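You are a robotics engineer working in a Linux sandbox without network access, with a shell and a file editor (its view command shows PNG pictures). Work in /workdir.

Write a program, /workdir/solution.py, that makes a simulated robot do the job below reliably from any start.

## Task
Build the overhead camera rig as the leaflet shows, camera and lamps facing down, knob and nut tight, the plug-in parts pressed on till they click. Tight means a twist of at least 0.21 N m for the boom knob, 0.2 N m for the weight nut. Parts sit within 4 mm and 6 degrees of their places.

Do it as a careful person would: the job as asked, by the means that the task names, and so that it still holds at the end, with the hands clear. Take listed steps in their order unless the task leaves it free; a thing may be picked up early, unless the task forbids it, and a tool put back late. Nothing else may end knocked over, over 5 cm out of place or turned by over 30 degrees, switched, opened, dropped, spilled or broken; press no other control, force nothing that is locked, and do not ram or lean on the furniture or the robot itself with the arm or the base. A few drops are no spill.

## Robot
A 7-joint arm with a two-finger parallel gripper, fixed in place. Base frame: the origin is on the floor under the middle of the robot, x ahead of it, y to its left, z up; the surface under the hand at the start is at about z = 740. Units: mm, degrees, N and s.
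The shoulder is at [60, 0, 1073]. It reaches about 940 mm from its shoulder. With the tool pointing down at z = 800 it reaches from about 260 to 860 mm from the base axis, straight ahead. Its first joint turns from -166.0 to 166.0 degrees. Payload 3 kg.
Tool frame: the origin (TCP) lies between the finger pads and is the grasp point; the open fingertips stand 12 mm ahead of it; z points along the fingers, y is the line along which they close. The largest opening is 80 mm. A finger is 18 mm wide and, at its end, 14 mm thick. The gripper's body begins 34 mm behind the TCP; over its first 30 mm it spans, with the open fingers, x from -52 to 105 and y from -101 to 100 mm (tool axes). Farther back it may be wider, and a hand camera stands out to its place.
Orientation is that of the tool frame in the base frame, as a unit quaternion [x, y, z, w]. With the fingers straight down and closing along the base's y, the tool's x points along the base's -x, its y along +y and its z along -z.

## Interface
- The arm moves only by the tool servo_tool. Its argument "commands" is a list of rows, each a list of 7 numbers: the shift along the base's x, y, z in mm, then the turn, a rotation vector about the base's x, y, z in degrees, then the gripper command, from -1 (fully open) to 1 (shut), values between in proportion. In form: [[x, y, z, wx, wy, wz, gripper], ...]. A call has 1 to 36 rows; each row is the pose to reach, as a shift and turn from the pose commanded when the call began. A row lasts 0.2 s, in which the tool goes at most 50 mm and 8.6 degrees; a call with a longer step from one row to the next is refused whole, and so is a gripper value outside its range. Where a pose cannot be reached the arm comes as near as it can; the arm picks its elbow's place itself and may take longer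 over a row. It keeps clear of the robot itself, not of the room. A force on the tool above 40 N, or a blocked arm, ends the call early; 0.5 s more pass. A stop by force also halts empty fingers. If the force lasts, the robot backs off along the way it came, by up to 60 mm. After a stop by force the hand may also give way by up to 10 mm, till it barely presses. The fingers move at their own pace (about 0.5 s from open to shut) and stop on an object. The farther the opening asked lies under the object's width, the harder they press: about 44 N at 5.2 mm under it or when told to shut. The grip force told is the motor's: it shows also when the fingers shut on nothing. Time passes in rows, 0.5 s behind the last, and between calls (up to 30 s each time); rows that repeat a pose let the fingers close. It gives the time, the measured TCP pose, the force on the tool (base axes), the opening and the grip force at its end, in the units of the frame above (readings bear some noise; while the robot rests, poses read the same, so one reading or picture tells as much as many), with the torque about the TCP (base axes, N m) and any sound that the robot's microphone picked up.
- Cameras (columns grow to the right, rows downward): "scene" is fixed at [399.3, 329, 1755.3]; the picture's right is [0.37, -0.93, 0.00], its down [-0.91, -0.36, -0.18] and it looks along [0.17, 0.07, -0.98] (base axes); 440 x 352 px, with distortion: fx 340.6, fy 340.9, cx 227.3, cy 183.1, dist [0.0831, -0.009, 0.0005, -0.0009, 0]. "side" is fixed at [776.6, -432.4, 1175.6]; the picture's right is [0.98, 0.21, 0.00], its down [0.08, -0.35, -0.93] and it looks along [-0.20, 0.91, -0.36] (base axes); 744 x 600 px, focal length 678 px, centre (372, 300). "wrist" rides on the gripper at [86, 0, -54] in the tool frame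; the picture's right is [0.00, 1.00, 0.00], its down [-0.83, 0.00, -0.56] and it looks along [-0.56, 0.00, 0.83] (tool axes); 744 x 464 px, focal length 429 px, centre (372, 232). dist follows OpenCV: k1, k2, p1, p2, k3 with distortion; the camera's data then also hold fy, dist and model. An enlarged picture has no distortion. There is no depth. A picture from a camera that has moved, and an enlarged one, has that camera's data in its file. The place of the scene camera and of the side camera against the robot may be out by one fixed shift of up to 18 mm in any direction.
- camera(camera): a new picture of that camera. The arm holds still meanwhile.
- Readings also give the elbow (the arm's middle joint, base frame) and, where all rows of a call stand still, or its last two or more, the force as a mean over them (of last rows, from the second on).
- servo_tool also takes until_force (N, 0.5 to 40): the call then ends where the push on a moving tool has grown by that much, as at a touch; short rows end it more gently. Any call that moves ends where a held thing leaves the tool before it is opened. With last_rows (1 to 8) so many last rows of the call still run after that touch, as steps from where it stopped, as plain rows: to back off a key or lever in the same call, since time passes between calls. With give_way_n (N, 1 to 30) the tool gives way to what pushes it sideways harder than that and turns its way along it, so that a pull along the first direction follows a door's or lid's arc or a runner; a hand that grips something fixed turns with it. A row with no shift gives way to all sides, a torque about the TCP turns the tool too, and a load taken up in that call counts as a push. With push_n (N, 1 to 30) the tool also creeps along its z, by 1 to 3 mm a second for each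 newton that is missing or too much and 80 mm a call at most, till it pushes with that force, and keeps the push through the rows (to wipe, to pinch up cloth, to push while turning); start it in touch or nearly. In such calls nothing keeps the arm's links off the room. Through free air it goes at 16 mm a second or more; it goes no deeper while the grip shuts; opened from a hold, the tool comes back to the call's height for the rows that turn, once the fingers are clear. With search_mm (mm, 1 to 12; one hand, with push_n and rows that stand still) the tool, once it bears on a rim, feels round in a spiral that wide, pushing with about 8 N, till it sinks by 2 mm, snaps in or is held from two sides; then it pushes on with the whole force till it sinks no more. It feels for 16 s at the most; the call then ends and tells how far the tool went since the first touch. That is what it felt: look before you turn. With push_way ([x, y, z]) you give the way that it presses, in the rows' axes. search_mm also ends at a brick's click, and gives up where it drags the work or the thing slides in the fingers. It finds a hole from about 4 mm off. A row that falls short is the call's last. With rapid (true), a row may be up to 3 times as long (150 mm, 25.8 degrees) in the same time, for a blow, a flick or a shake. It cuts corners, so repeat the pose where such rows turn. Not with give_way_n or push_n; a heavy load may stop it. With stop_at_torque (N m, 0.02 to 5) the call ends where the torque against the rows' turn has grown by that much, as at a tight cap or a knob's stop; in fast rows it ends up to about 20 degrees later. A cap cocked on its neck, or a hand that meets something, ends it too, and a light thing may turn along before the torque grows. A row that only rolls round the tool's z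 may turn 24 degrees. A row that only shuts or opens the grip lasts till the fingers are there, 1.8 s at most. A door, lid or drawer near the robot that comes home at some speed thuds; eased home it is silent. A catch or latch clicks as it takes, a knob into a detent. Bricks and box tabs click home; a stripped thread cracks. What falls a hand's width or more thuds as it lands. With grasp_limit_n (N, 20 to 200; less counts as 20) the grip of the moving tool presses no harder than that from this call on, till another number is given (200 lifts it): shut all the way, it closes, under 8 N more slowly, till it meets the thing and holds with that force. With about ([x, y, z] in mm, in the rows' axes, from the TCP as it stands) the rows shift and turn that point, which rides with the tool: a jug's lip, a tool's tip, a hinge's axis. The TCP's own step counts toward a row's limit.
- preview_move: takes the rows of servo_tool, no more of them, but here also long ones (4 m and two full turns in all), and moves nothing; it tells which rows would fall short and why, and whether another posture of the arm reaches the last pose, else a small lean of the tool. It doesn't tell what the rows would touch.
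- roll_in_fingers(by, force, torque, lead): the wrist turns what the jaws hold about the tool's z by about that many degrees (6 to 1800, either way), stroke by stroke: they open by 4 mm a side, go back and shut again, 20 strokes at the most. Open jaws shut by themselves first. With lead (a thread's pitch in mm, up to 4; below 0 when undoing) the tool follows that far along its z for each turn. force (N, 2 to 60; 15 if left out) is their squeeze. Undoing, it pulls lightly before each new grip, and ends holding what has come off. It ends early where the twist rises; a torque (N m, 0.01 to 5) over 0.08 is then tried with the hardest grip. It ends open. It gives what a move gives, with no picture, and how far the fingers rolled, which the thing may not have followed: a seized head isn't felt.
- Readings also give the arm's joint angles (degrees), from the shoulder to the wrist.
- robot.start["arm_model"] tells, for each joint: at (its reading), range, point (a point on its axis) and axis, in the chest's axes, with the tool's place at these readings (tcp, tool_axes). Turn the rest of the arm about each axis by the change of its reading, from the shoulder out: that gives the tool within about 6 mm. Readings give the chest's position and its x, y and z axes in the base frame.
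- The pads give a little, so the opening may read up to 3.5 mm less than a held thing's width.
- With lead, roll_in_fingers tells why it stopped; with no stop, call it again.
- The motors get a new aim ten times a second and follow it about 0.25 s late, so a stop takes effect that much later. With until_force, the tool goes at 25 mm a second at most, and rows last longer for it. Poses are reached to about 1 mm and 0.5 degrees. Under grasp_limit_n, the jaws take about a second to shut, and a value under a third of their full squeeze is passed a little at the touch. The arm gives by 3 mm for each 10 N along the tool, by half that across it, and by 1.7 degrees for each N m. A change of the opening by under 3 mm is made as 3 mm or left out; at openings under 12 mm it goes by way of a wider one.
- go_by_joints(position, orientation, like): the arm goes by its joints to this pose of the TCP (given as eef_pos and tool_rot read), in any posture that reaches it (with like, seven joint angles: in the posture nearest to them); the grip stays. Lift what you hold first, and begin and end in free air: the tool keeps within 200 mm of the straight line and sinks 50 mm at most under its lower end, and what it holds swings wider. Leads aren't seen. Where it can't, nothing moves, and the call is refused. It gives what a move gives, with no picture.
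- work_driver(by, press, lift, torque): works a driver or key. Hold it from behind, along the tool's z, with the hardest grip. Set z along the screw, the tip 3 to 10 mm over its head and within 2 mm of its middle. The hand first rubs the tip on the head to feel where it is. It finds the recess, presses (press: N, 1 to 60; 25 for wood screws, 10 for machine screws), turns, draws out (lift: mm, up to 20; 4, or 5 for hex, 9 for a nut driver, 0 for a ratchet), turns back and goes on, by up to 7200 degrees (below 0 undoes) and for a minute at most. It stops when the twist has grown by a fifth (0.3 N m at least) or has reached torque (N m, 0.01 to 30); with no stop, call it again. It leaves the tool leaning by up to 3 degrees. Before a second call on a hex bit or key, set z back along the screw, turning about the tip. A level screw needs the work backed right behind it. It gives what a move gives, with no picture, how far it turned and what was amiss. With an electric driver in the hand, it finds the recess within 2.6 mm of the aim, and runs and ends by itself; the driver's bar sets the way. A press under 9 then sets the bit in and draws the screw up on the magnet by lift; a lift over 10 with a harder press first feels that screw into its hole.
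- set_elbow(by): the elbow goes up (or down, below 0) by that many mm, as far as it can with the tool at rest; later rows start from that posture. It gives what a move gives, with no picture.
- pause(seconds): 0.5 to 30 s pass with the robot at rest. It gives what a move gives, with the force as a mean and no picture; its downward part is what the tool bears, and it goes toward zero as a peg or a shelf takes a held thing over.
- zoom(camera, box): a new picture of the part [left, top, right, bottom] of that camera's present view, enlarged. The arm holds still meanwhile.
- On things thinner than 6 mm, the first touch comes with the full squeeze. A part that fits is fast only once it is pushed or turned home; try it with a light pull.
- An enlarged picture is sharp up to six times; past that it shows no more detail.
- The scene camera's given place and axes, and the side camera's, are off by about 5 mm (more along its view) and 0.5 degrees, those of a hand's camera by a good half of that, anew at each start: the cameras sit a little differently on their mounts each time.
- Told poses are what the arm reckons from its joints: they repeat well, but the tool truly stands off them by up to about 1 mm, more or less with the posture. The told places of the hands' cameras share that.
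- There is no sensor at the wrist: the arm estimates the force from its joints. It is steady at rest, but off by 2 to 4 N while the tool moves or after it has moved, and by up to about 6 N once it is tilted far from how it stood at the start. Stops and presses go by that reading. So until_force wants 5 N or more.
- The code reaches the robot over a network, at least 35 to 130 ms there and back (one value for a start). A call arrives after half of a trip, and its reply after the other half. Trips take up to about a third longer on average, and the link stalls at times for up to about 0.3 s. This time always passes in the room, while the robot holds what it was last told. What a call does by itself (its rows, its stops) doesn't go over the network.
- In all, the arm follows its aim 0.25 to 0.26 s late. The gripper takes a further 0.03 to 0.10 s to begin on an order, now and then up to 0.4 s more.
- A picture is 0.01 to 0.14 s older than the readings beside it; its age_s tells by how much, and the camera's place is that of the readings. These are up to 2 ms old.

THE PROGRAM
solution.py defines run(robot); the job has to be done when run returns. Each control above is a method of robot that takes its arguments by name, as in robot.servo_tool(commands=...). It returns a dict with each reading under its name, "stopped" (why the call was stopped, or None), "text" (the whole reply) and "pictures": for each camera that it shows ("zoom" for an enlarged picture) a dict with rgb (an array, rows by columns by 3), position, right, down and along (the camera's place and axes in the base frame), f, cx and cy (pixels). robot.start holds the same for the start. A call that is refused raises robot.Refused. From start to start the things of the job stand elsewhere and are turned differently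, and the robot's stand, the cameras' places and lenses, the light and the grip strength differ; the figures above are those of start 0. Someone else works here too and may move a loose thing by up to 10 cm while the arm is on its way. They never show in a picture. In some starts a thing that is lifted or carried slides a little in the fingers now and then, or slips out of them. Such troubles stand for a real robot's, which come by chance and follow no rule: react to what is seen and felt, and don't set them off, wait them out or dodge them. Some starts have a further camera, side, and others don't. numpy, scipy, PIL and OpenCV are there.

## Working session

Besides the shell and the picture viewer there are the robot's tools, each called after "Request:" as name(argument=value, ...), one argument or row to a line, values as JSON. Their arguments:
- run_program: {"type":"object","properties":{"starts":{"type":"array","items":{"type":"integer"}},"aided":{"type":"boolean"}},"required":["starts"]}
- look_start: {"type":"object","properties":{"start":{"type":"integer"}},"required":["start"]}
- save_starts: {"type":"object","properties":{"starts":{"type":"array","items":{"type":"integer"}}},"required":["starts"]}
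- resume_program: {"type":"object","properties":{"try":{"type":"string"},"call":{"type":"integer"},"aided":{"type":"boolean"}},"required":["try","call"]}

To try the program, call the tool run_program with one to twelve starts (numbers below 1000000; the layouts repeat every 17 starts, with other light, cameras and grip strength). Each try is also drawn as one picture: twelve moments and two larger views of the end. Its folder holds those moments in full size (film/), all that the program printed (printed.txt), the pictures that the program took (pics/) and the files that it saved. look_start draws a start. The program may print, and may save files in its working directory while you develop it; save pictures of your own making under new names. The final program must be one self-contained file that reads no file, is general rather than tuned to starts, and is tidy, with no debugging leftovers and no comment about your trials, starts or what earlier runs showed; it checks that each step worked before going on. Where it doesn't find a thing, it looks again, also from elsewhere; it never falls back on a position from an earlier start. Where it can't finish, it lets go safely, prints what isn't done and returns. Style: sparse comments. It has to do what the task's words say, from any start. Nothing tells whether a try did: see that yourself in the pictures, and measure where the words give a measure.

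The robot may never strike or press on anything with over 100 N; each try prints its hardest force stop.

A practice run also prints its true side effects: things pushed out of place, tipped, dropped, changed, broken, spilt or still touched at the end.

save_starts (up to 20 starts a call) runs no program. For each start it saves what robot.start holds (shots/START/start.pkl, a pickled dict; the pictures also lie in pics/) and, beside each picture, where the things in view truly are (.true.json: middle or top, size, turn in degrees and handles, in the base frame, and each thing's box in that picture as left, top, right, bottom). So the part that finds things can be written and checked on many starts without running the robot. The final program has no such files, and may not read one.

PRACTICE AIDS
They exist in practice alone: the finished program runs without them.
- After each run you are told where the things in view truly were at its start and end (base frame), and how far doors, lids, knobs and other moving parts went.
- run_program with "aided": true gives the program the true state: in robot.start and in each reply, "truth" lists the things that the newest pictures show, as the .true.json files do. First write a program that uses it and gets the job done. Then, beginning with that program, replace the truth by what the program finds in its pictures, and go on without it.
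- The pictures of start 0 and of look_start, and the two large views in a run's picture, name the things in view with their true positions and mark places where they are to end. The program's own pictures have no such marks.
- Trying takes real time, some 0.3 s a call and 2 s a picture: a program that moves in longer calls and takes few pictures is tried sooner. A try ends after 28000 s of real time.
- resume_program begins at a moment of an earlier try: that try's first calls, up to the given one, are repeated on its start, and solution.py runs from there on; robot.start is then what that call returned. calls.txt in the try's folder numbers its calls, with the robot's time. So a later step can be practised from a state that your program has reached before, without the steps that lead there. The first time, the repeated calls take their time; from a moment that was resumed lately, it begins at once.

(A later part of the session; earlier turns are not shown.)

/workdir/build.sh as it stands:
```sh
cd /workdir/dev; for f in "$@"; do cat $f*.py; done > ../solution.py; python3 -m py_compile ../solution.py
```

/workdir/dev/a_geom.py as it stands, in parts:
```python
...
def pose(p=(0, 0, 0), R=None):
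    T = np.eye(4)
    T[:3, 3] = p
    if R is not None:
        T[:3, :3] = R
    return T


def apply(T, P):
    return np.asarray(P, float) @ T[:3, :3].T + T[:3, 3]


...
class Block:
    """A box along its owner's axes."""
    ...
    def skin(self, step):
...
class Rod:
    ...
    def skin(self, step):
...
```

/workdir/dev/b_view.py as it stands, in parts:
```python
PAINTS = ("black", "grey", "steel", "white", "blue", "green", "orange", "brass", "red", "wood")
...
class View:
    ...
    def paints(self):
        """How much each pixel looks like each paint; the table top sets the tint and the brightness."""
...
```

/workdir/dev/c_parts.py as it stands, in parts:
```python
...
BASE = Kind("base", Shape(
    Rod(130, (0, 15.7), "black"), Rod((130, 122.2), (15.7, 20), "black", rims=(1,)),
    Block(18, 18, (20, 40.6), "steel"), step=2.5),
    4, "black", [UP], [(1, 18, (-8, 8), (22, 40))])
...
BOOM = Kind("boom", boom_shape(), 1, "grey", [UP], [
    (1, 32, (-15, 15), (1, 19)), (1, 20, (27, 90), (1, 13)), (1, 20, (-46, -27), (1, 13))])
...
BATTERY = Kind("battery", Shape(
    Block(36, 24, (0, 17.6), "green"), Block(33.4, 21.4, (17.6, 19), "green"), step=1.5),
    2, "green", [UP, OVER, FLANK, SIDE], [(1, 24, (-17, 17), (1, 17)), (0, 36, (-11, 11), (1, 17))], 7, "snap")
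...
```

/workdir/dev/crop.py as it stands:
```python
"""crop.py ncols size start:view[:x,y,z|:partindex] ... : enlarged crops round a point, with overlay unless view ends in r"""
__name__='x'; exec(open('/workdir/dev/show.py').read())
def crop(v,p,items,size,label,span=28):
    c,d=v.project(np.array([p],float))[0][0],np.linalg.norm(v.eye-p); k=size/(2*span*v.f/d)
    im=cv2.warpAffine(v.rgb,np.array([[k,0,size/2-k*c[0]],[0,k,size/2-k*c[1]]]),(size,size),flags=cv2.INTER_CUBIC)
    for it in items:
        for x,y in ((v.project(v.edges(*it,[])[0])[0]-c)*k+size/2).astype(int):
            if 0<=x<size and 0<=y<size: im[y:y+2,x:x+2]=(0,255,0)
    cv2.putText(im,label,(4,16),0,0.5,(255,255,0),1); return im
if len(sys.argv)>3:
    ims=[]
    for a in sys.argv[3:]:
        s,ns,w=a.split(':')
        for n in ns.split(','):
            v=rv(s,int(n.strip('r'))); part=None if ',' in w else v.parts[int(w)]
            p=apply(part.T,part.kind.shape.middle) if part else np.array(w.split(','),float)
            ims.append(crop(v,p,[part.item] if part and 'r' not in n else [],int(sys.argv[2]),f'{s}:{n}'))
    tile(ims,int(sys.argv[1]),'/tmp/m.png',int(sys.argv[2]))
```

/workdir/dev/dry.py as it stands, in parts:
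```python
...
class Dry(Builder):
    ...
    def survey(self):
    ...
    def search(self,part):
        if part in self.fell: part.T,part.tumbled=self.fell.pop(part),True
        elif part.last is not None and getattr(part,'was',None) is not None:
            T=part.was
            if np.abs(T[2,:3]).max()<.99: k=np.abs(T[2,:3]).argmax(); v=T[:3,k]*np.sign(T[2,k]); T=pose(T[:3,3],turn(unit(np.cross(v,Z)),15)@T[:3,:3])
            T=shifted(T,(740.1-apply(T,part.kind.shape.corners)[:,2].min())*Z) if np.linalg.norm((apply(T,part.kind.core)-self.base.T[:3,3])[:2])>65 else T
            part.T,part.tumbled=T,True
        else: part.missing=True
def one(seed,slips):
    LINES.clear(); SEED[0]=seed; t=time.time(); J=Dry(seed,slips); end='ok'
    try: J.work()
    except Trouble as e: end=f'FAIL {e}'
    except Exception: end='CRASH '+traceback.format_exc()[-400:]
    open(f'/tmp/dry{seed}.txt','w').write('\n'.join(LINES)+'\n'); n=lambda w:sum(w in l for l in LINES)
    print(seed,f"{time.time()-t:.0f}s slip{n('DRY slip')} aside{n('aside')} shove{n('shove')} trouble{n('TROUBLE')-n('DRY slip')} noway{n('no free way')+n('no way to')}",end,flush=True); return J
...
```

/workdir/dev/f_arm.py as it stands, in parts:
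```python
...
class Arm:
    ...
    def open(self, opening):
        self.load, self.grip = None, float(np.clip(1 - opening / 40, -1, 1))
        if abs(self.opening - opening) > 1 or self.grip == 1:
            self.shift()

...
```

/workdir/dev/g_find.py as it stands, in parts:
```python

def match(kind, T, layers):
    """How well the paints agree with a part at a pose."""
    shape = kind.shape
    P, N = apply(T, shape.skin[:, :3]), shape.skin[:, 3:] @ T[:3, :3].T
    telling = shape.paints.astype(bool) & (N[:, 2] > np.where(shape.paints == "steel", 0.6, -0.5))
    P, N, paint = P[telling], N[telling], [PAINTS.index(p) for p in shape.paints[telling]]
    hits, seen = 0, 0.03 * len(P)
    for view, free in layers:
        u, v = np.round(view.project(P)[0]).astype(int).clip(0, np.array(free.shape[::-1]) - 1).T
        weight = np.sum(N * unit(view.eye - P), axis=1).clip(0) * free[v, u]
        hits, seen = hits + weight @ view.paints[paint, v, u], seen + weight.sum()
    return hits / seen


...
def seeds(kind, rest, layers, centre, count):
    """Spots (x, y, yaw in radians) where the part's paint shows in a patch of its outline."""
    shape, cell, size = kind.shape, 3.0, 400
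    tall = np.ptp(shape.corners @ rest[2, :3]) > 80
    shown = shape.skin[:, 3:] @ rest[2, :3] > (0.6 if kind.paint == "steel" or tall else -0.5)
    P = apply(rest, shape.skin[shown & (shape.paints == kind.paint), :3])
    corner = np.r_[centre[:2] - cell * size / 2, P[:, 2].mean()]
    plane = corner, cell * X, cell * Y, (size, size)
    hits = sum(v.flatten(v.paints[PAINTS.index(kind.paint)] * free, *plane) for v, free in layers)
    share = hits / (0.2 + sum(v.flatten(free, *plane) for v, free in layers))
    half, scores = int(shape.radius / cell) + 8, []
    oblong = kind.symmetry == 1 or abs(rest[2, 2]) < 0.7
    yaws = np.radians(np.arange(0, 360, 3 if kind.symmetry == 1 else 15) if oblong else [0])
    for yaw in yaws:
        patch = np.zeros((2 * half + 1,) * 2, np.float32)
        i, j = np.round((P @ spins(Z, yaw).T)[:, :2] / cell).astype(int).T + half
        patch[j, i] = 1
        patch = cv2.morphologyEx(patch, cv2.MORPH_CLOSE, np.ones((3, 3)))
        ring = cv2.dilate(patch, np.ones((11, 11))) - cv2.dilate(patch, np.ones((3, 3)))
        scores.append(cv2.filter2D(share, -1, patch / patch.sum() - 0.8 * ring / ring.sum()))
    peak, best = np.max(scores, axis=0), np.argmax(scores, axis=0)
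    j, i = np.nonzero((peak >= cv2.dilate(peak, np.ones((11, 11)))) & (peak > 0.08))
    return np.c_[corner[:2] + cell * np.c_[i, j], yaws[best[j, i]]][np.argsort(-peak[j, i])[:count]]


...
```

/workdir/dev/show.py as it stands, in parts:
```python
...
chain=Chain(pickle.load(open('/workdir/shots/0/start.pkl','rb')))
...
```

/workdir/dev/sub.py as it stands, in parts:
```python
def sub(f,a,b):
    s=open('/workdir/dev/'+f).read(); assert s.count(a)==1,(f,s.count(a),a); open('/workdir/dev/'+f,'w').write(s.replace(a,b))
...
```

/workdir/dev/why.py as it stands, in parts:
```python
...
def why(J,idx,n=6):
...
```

View /tmp/m.png

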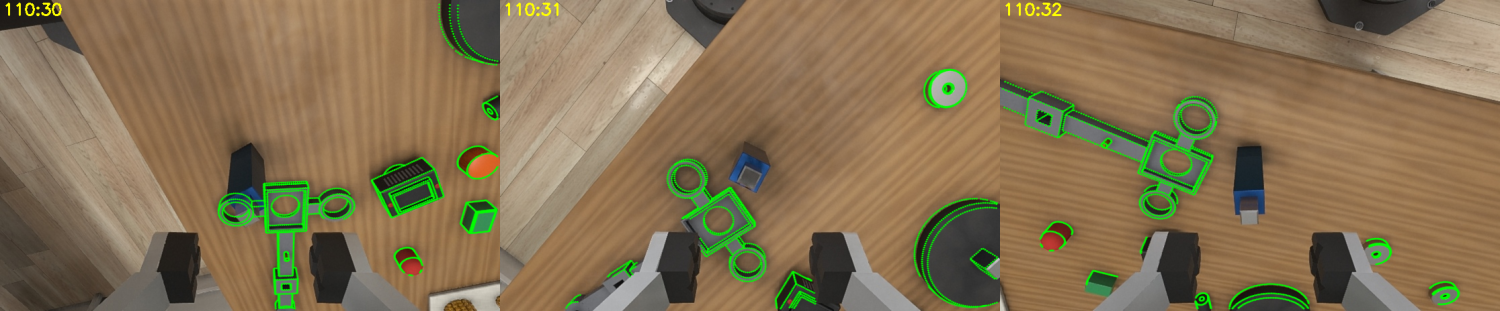

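```bash
cd /workdir && sed -i "s/for name,sh in .*/for name,sh in [(('step',lo,hi),Shape(Block(36-2*lo,24-2*lo,(0,lo)),Block(36,24,(lo,19-hi)),Block(36-2*hi,24-2*hi,(19-hi,19)),step=1.5)) for lo,hi in((.5,1),(.5,1.1),(.6,1.1),(.4,1.1),(.6,1.2))]+[((lo,hi),Shape(Bevel(36,24,19,lo,hi),step=1.5)) for lo,hi in((.5,1),(.5,1.1),(.6,1.1))]:/" /tmp/w2.py && python3 /tmp/w2.py
```

```text
119 [149, 150] [ 0. -0.  1.]
    ('step', 0.5, 1) [188, 153] [170, 110]
    ('step', 0.5, 1.1) [180, 147] [172, 112]
    ('step', 0.6, 1.1) [183, 153] [164, 113]
    ('step', 0.4, 1.1) [185, 149] [193, 135]
    ('step', 0.6, 1.2) [170, 138] [164, 112]
    (0.5, 1) [177, 158] [155, 107]
    (0.5, 1.1) [175, 154] [158, 112]
    (0.6, 1.1) [177, 158] [157, 109]
112 [143, 144] [ 0. -0.  1.]
    ('step', 0.5, 1) [206, 180] [174, 120]
    ('step', 0.5, 1.1) [203, 178] [177, 122]
    ('step', 0.6, 1.1) [207, 184] [175, 125]
    ('step', 0.4, 1.1) [198, 169] [193, 139]
    ('step', 0.6, 1.2) [193, 167] [175, 126]
    (0.5, 1) [190, 173] [165, 116]
    (0.5, 1.1) [185, 167] [167, 121]
    (0.6, 1.1) [188, 171] [167, 122]
119 [163, 164] [-0. -0.  1.]
    ('step', 0.5, 1) [150, 93] [153, 81]
    ('step', 0.5, 1.1) [153, 97] [155, 81]
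    ('step', 0.6, 1.1) [152, 97] [144, 73]
    ('step', 0.4, 1.1) [150, 94] [167, 101]
    ('step', 0.6, 1.2) [146, 92] [144, 72]
    (0.5, 1) [151, 97] [148, 90]
    (0.5, 1.1) [150, 97] [149, 91]
    (0.6, 1.1) [151, 98] [149, 95]
119 [156, 157] [-0.  0. -1.]
    ('step', 0.5, 1) [177, 126] [154, 101]
    ('step', 0.5, 1.1) [176, 123] [148, 94]
    ('step', 0.6, 1.1) [168, 115] [146, 92]
    ('step', 0.4, 1.1) [185, 131] [148, 95]
    ('step', 0.6, 1.2) [162, 107] [136, 82]
    (0.5, 1) [149, 105] [136, 95]
    (0.5, 1.1) [147, 100] [129, 87]
    (0.6, 1.1) [140, 95] [126, 83]
[ 352.98 -620.99  740.  ]
[  31.98 -479.99    0.  ] 0.22977008915163277 0.95404077
```

```bash
cd /workdir && cat dev/sub.py && python3 - <<'E'
exec(open('/workdir/dev/sub.py').read())
sub('c_parts.py','''    Block(36, 24, (0, 17.6), "green"), Block(33.4, 21.4, (17.6, 19), "green"), step=1.5),''','''    Block(35, 23, (0, 0.5), "green"), Block(36, 24, (0.5, 18), "green"), Block(34, 22, (18, 19), "green"), step=1.5),''')
sub('g_find.py','''def match(kind, T, layers):
    """How well the paints agree with a part at a pose."""
    shape = kind.shape
    P, N = apply(T, shape.skin[:, :3]), shape.skin[:, 3:] @ T[:3, :3].T
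    telling = shape.paints.astype(bool) & (N[:, 2] > np.where(shape.paints == "steel", 0.6, -0.5))
    P, N, paint = P[telling], N[telling], [PAINTS.index(p) for p in shape.paints[telling]]
''','''def telling(shape, T):
    """Which points of a skin show their paint; of steel and of tall things only the tops do."""
    tall = np.ptp(shape.corners @ T[2, :3]) > 80
    return shape.skin[:, 3:] @ T[2, :3] > np.where(tall | (shape.paints == "steel"), 0.6, -0.5)


def match(kind, T, layers):
    """How well the paints agree with a part at a pose."""
    shape = kind.shape
    shown = telling(shape, T) & shape.paints.astype(bool)
    P, N = apply(T, shape.skin[shown, :3]), shape.skin[shown, 3:] @ T[:3, :3].T
    paint = [PAINTS.index(p) for p in shape.paints[shown]]
''')
sub('g_find.py','''    tall = np.ptp(shape.corners @ rest[2, :3]) > 80
    shown = shape.skin[:, 3:] @ rest[2, :3] > (0.6 if kind.paint == "steel" or tall else -0.5)
    P = apply(rest, shape.skin[shown & (shape.paints == kind.paint), :3])
''','''    P = apply(rest, shape.skin[telling(shape, rest) & (shape.paints == kind.paint), :3])
''')
E
python3 /tmp/w.py; grep -h "judge th" runs/025_start*/log.txt | head -8
```

```text
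def sub(f,a,b):
    s=open('/workdir/dev/'+f).read(); assert s.count(a)==1,(f,s.count(a),a); open('/workdir/dev/'+f,'w').write(s.replace(a,b))
def cut(f,a,b,new):
    s=open('/workdir/dev/'+f).read(); i=s.index(a); j=s.index(b,i+1) if b else len(s); open('/workdir/dev/'+f,'w').write(s[:i]+new+s[j:])
120 weight nut edge 0.65 up [-0.99 -0.01  0.1 ] low -1.2 mark 171 vs 69 2s
120 weight nut edge 0.68 up [ 0.35 -0.91  0.21] low -7.2 mark 83 vs 77 2s
125 weight nut edge 0.67 up [-0.  0. -1.] low 0.0 mark 185 vs 74 2s
121 boom knob edge 0.56 up [0.02 0.58 0.82] low -7.3 mark 60 vs 21 2s
123 lamp edge 0.63 up [-0.95  0.07  0.3 ] low 0.1 mark 220 vs -47 4s
119 battery edge 0.72 up [ 0.  0. -1.] low -0.0 mark 238 vs 205 7s
119 battery edge 0.69 up [ 0. -0. -1.] low -0.2 mark 214 vs 209 6s
119 battery edge 0.72 up [-0. -0.  1.] low 0.2 mark 270 vs 243 7s
112 battery edge 0.76 up [0. 0. 1.] low 0.7 mark 295 vs 250 7s
119 battery edge 0.27 up [-0.16  0.96 -0.21] low -6.7 mark -14 vs -18 7s
[(np.float64(0.81), array([  33.73, -480.34,  739.99]))]
234|28 judge thick pole 0.87 0.68 [-0.  -0.2  0.3] 0.6 True
295|38 judge thin pole 0.86 0.9 [ 0.  -0.2  0. ] 0.6 True
152|19 judge thick pole 0.91 0.78 [0.1 0.  0.4] 0.7 True
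214|29 judge thin pole 0.85 0.93 [-0.1  0.2  0.5] 0.4 True
148|19 judge thick pole 0.88 0.65 [-0.1  0.2  0. ] 0.7 True
208|29 judge thin pole 0.88 0.97 [-0.1 -0.1  0.9] 0.1 True
162|18 judge thick pole 0.96 0.8 [ 0.3 -0.  -0.1] 1.0 True
230|28 judge thin pole 0.81 0.94 [0.2 0.  0.2] 0.3 True
```

```bash
cd /workdir && (timeout 560 python3 dev/dry.py 0 6 > /tmp/d1.txt 2>&1 & timeout 560 python3 dev/dry.py 7 13 > /tmp/d2.txt 2>&1; wait); cat /tmp/d1.txt /tmp/d2.txt
```

```text
0 41s slip0 aside2 shove0 trouble0 noway0 ok
1 75s slip0 aside2 shove0 trouble0 noway0 ok
2 44s slip0 aside2 shove0 trouble0 noway0 ok
3 40s slip0 aside0 shove0 trouble0 noway0 ok
4 54s slip0 aside2 shove0 trouble0 noway0 ok
5 45s slip0 aside0 shove0 trouble0 noway0 ok
6 38s slip0 aside1 shove0 trouble0 noway0 ok
7 57s slip0 aside2 shove1 trouble0 noway0 ok
8 81s slip0 aside3 shove0 trouble0 noway0 ok
9 48s slip0 aside2 shove0 trouble0 noway0 ok
10 53s slip0 aside1 shove0 trouble0 noway0 ok
11 47s slip0 aside1 shove0 trouble0 noway0 ok
12 42s slip0 aside1 shove0 trouble0 noway0 ok
13 43s slip0 aside0 shove0 trouble1 noway1 ok
```

```bash
cd /workdir && sed -i 's/part.T,part.tumbled=self.fell.pop(part),True/part.T=self.fell.pop(part)/; s/part.T,part.tumbled=T,True/part.T=T/' dev/dry.py && (timeout 570 python3 dev/dry.py 14 19 0.15 > /tmp/d1.txt 2>&1 & timeout 570 python3 dev/dry.py 20 25 0.15 > /tmp/d2.txt 2>&1; wait); cat /tmp/d1.txt /tmp/d2.txt
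```

```text
14 102s slip7 aside4 shove1 trouble0 noway0 ok
15 34s slip0 aside0 shove0 trouble0 noway0 ok
16 47s slip3 aside4 shove0 trouble1 noway1 ok
17 34s slip1 aside0 shove0 trouble0 noway0 ok
18 57s slip2 aside3 shove1 trouble0 noway0 ok
19 133s slip3 aside2 shove1 trouble4 noway0 FAIL the hand can't get at the microphone
20 40s slip0 aside0 shove0 trouble0 noway0 ok
21 76s slip1 aside1 shove0 trouble0 noway0 ok
22 64s slip0 aside2 shove0 trouble0 noway0 ok
23 50s slip3 aside5 shove0 trouble0 noway0 ok
24 119s slip6 aside5 shove3 trouble1 noway0 ok
25 40s slip0 aside0 shove0 trouble0 noway0 ok
```

```bash
cd /workdir && tail -12 /tmp/dry19.txt | cut -c1-170; grep -h -A4 "DRY slip.*up-1" /tmp/dry1[4-9].txt /tmp/dry2[0-5].txt | cut -c1-130 | head -50
```

```text
grip weight nut 27 27 40 [0. 0. 0.]
fetch camera [(np.float64(0.0), 0), (np.float64(0.0), 0)] [ 0.  0. 42.]
grip camera 43 43 40 [0. 0. 0.]
fetch battery [(np.float64(0.0), 0), (np.float64(0.0), 0)] [ 0.  0. 24.]
grip battery 36 36 40 [0. 0. 0.]
fetch lamp [(np.float64(2.2), 15), (np.float64(1.4), 15)] [ 2.  0. 31.]
grip lamp 40 40 40 [0. 0. 0.]
fetch lamp [(np.float64(0.0), 0), (np.float64(1.2), 0)] [ 0.  0. 28.]
grip lamp 40 40 40 [0. 0. 0.]
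TROUBLE the hand can't get at the microphone [ 576. -157. 1019.] 48 40
TROUBLE the hand can't get at the microphone [ 576. -157. 1019.] 48 40
TROUBLE the hand can't get at the microphone [ 576. -157. 1019.] 48 40
TROUBLE DRY slip boom knob up-1 at [161. -55.   9.] [ 432. -221.  777.] 0 40
aside boom knob [ 436. -426.  760.] 0 [5.8, 3.7]
TROUBLE there is no free way for the arm [ 432. -221.  817.] 45 40
aside boom knob [ 441. -432.  760.] 0 [5.8, 3.4]
grip boom knob 33 33 40 [0. 0. 0.]
--
TROUBLE DRY slip battery up-1 at [  41. -401.   10.] [ 748. -193.  780.] 0 40
aside battery [ 647. -127.  752.] 0 [3.0, 6.9]
grip battery 36 36 40 [0. 0. 0.]
fetch battery [(np.float64(3.5), 45), (np.float64(5.9), 45)] [ 0. 11. 23.]
grip battery 36 36 40 [0. 0. 0.]
```

```bash
cd /workdir && head -20 /tmp/dry19.txt | cut -c1-170; cat > /tmp/y.py <<'E'
import sys; sys.argv=[0]; exec(open('/workdir/dev/dry.py').read())
J=Dry(19,0); J.survey(); p=J.parts[13]; print(p.T[:3,3],p.T[:3,2],np.linalg.norm((p.T[:3,3]-chain.shoulder)[:2]),apply(inv(J.bench.boards[1][1]),p.T[:3,3]))
E
python3 /tmp/y.py
```

```text
site 7.6 [765. -23. 740.] [-1. -0.  0.] 0.0 []
fetch thick pole [(np.float64(6.1), 45), (np.float64(3.5), 45)] [ 4.  0. 58.]
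grip thick pole 27 27 40 [0. 0. 0.]
fetch thin pole [(np.float64(0.0), 0), (np.float64(0.0), 0)] [ 0.  0. 83.]
grip thin pole 23 23 40 [0. 0. 0.]
TROUBLE DRY slip thin pole up0 at [ 32. 143.  12.] [ 676. -118.  843.] 0 40
aside thin pole [ 438. -249.  752.] 0 [1.5, 1.5]
grip thin pole 23 23 40 [0. 0. 0.]
fetch thin pole [(np.float64(4.9), 45), (np.float64(3.1), 45)] [ 5.  0. 64.]
grip thin pole 23 23 40 [0. 0. 0.]
fetch boom [(np.float64(1.5), 0), (np.float64(0.0), 0)] [ 0.  0. 15.]
grip boom 32 32 40 [0. 0. 0.]
TROUBLE DRY slip boom up1 at [135. -96.  28.] [577. -76. 775.] 0 40
fetch boom [(np.float64(1.5), 0), (np.float64(0.0), 0)] [ 0.  0. 15.]
grip boom 32 32 40 [0. 0. 0.]
fetch boom knob [(np.float64(0.9), 0), (np.float64(0.0), 0)] [ 0.  0. 20.]
grip boom knob 33 33 40 [0. 0. 0.]
fetch counterweight [(np.float64(3.3), 30), (np.float64(1.5), 30)] [ 2.  0. 18.]
grip counterweight 40 40 40 [0. 0. 0.]
fetch counterweight [(np.float64(2.0), 0), (np.float64(0.8), 0)] [ 0.  0. 13.]
[ 680. -213.  750.] [1. 0. 0.] 655.7107146222963 [  93. -179.   10.]
```

```bash
cd /workdir && sed -n 21,32p /tmp/dry19.txt | cut -c1-170; cat > /tmp/y.py <<'E'
import sys; sys.argv=[0]; exec(open('/workdir/dev/dry.py').read())
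src=open('/workdir/dev/why.py').read(); exec(src[src.index('def why'):])
_r=Dry.loosen
def lo(self,part):
    r=_r(self,part)
    if not r:
        pickle.dump([(p.T,p.built) for p in self.parts],open('/tmp/s19.pkl','wb')); why(self,self.parts.index(part))
        for p in self.parts: print(p.kind.name,p.built,p.T[:3,3].round(),p.T[:3,0].round(1)) if not p.built or p.kind in(BASE,BOOM) else 0
        raise SystemExit
    return r
Dry.loosen=lo
one(19,.15)
E
timeout 500 python3 /tmp/y.py
```

```text
grip counterweight 40 40 40 [0. 0. 0.]
fetch counterweight [(np.float64(2.0), 0), (np.float64(0.8), 0)] [ 0.  0. 13.]
grip counterweight 40 40 40 [0. 0. 0.]
TROUBLE DRY slip counterweight up0 at [124.  23.  20.] [ 571. -432.  773.] 0 40
TROUBLE the hand can't get at the counterweight [ 571. -432.  773.] 52 40
shove base [ -7. -90.   0.] 25 [768.  61. 761.]
aside counterweight [ 446. -288.  760.] 0 [2.8, 0.0]
grip counterweight 10 10 40 [0. 0. 0.]
fetch counterweight [(np.float64(1.8), 30), (np.float64(6.5), 60)] [-4.  0. 16.]
grip counterweight 40 40 40 [0. 0. 0.]
fetch weight nut [(np.float64(1.6), 0), (np.float64(0.0), 0)] [ 0.  0. 20.]
grip weight nut 27 27 40 [0. 0. 0.]
microphone [ 680. -213.  750.] r 656.0 22618 274
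   lean45 w48 z17 strain11 q[-31.  80.  12.  37.  17.  98.  40.] hand5(box2 at [ 741. -173.  756.]) ball1#0 st=False
   lean45 w48 z17 strain11 q[-31.  80.  12.  37.  17.  98.  40.] hand5(box2 at [ 741. -173.  756.]) ball1#0 st=False
   lean45 w48 z17 strain11 q[-31.  80.  12.  37.  17.  98.  40.] hand5(box2 at [ 741. -173.  756.]) ball1#0 st=False
   lean45 w48 z17 strain11 q[-31.  80.  12.  37.  17.  98.  40.] hand5(box2 at [ 741. -173.  756.]) ball1#0 st=False
   lean45 w48 z17 strain14 q[-34.  82.  21.  36.   8.  98.  42.] hand6(box2 at [ 741. -173.  756.]) ball0#0 st=False
   lean45 w48 z17 strain14 q[-34.  82.  21.  36.   8.  98.  42.] hand6(box2 at [ 741. -173.  756.]) ball0#0 st=False
base True [ 766. -113.  740.] [-0.9 -0.4  0. ]
boom True [ 766. -113.  925.] [-0.9 -0.4  0. ]
microphone False [ 680. -213.  750.] [ 0.  0. -1.]
windshield False [604. 149. 740.] [0.8 0.6 0. ]
```

```bash
cd /workdir && sh build.sh a_ b_ c_ d_k e_ f_ g_ h_ i_ j_ k_ z_ x_drop; cat sm.sh lg.sh dev/stats.py
```

```text
# notable log lines of a run: sh sm.sh RUN [max lines a start]
for d in runs/$1_start*; do echo "== $d $(tail -1 $d/log.txt)"; sed -e 's/np.float64(\([^)]*\))/\1/g' -e 's/  */ /g' $d/log.txt | grep -E 'TROUBLE|aside|gone|thud|crack|sank|Error|site|travel off|judge.*False' | grep -v 'reply.*twist' | cut -c1-100 | awk '{k=$2 $3 $4 $5} n[k]++<2' | head -${2:-9}; done
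d=$(ls -d runs/*_start$1 | tail -1); sed -e 's/np.float64(\([^)]*\))/\1/g' -e 's/  */ /g' $d/log.txt | grep -v -E "${2:-identify|calibration}" | cut -c1-${3:-130}
import re,glob,sys,collections,numpy as np
S=collections.defaultdict(list)
for f in [g for r in sys.argv[1:] for g in glob.glob(f'/workdir/runs/{r}_start*/log.txt')]:
    kind=None
    for l in open(f):
        l=re.sub(r'np.float\d+\(([^)]*)\)',r'\1',l); w=l.split(None,1)
        if len(w)<2: continue
        t=w[1]; n=[float(x) for x in re.findall(r'-?\d+\.?\d*',t)]; name=re.match(r'(\w+) ([a-z ]*)',t)
        if not name: continue
        c,k=name.group(1),name.group(2).strip()
        if c=='grip': kind=k; S['grip',k].append(n[1])
        if c=='gauge': S['gauge',kind].append(n[1]-.06*(n[1]-n[0]>.055 and n[1]-n[0]<.065))
        if c in('track','aim'): S[c,kind].append(n[0])
        if c in('examine','judge'): S[c,k].append(n[0]); S[c+'P',k].append(n[1])
        if c=='judge' and 'True' in t: S['dz',k].append(n[4])
        if c=='identify' and n: S['ident',k].append(n[0])
cols='ident examine examineP grip gauge track aim judge judgeP dz'.split()
print(' '*9,*[f'{c:>9}' for c in cols])
for k in dict.fromkeys(k for _,k in S if k):
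    print(f'{k[:9]:9}',*[(f'{min(v):.2f}/{np.median(v):.2f}'.replace('0.','.') if c!='dz' else f'{min(v):.1f}/{max(v):.1f}').rjust(9) if (v:=S.get((c,k))) else ' '*9 for c in cols])
```

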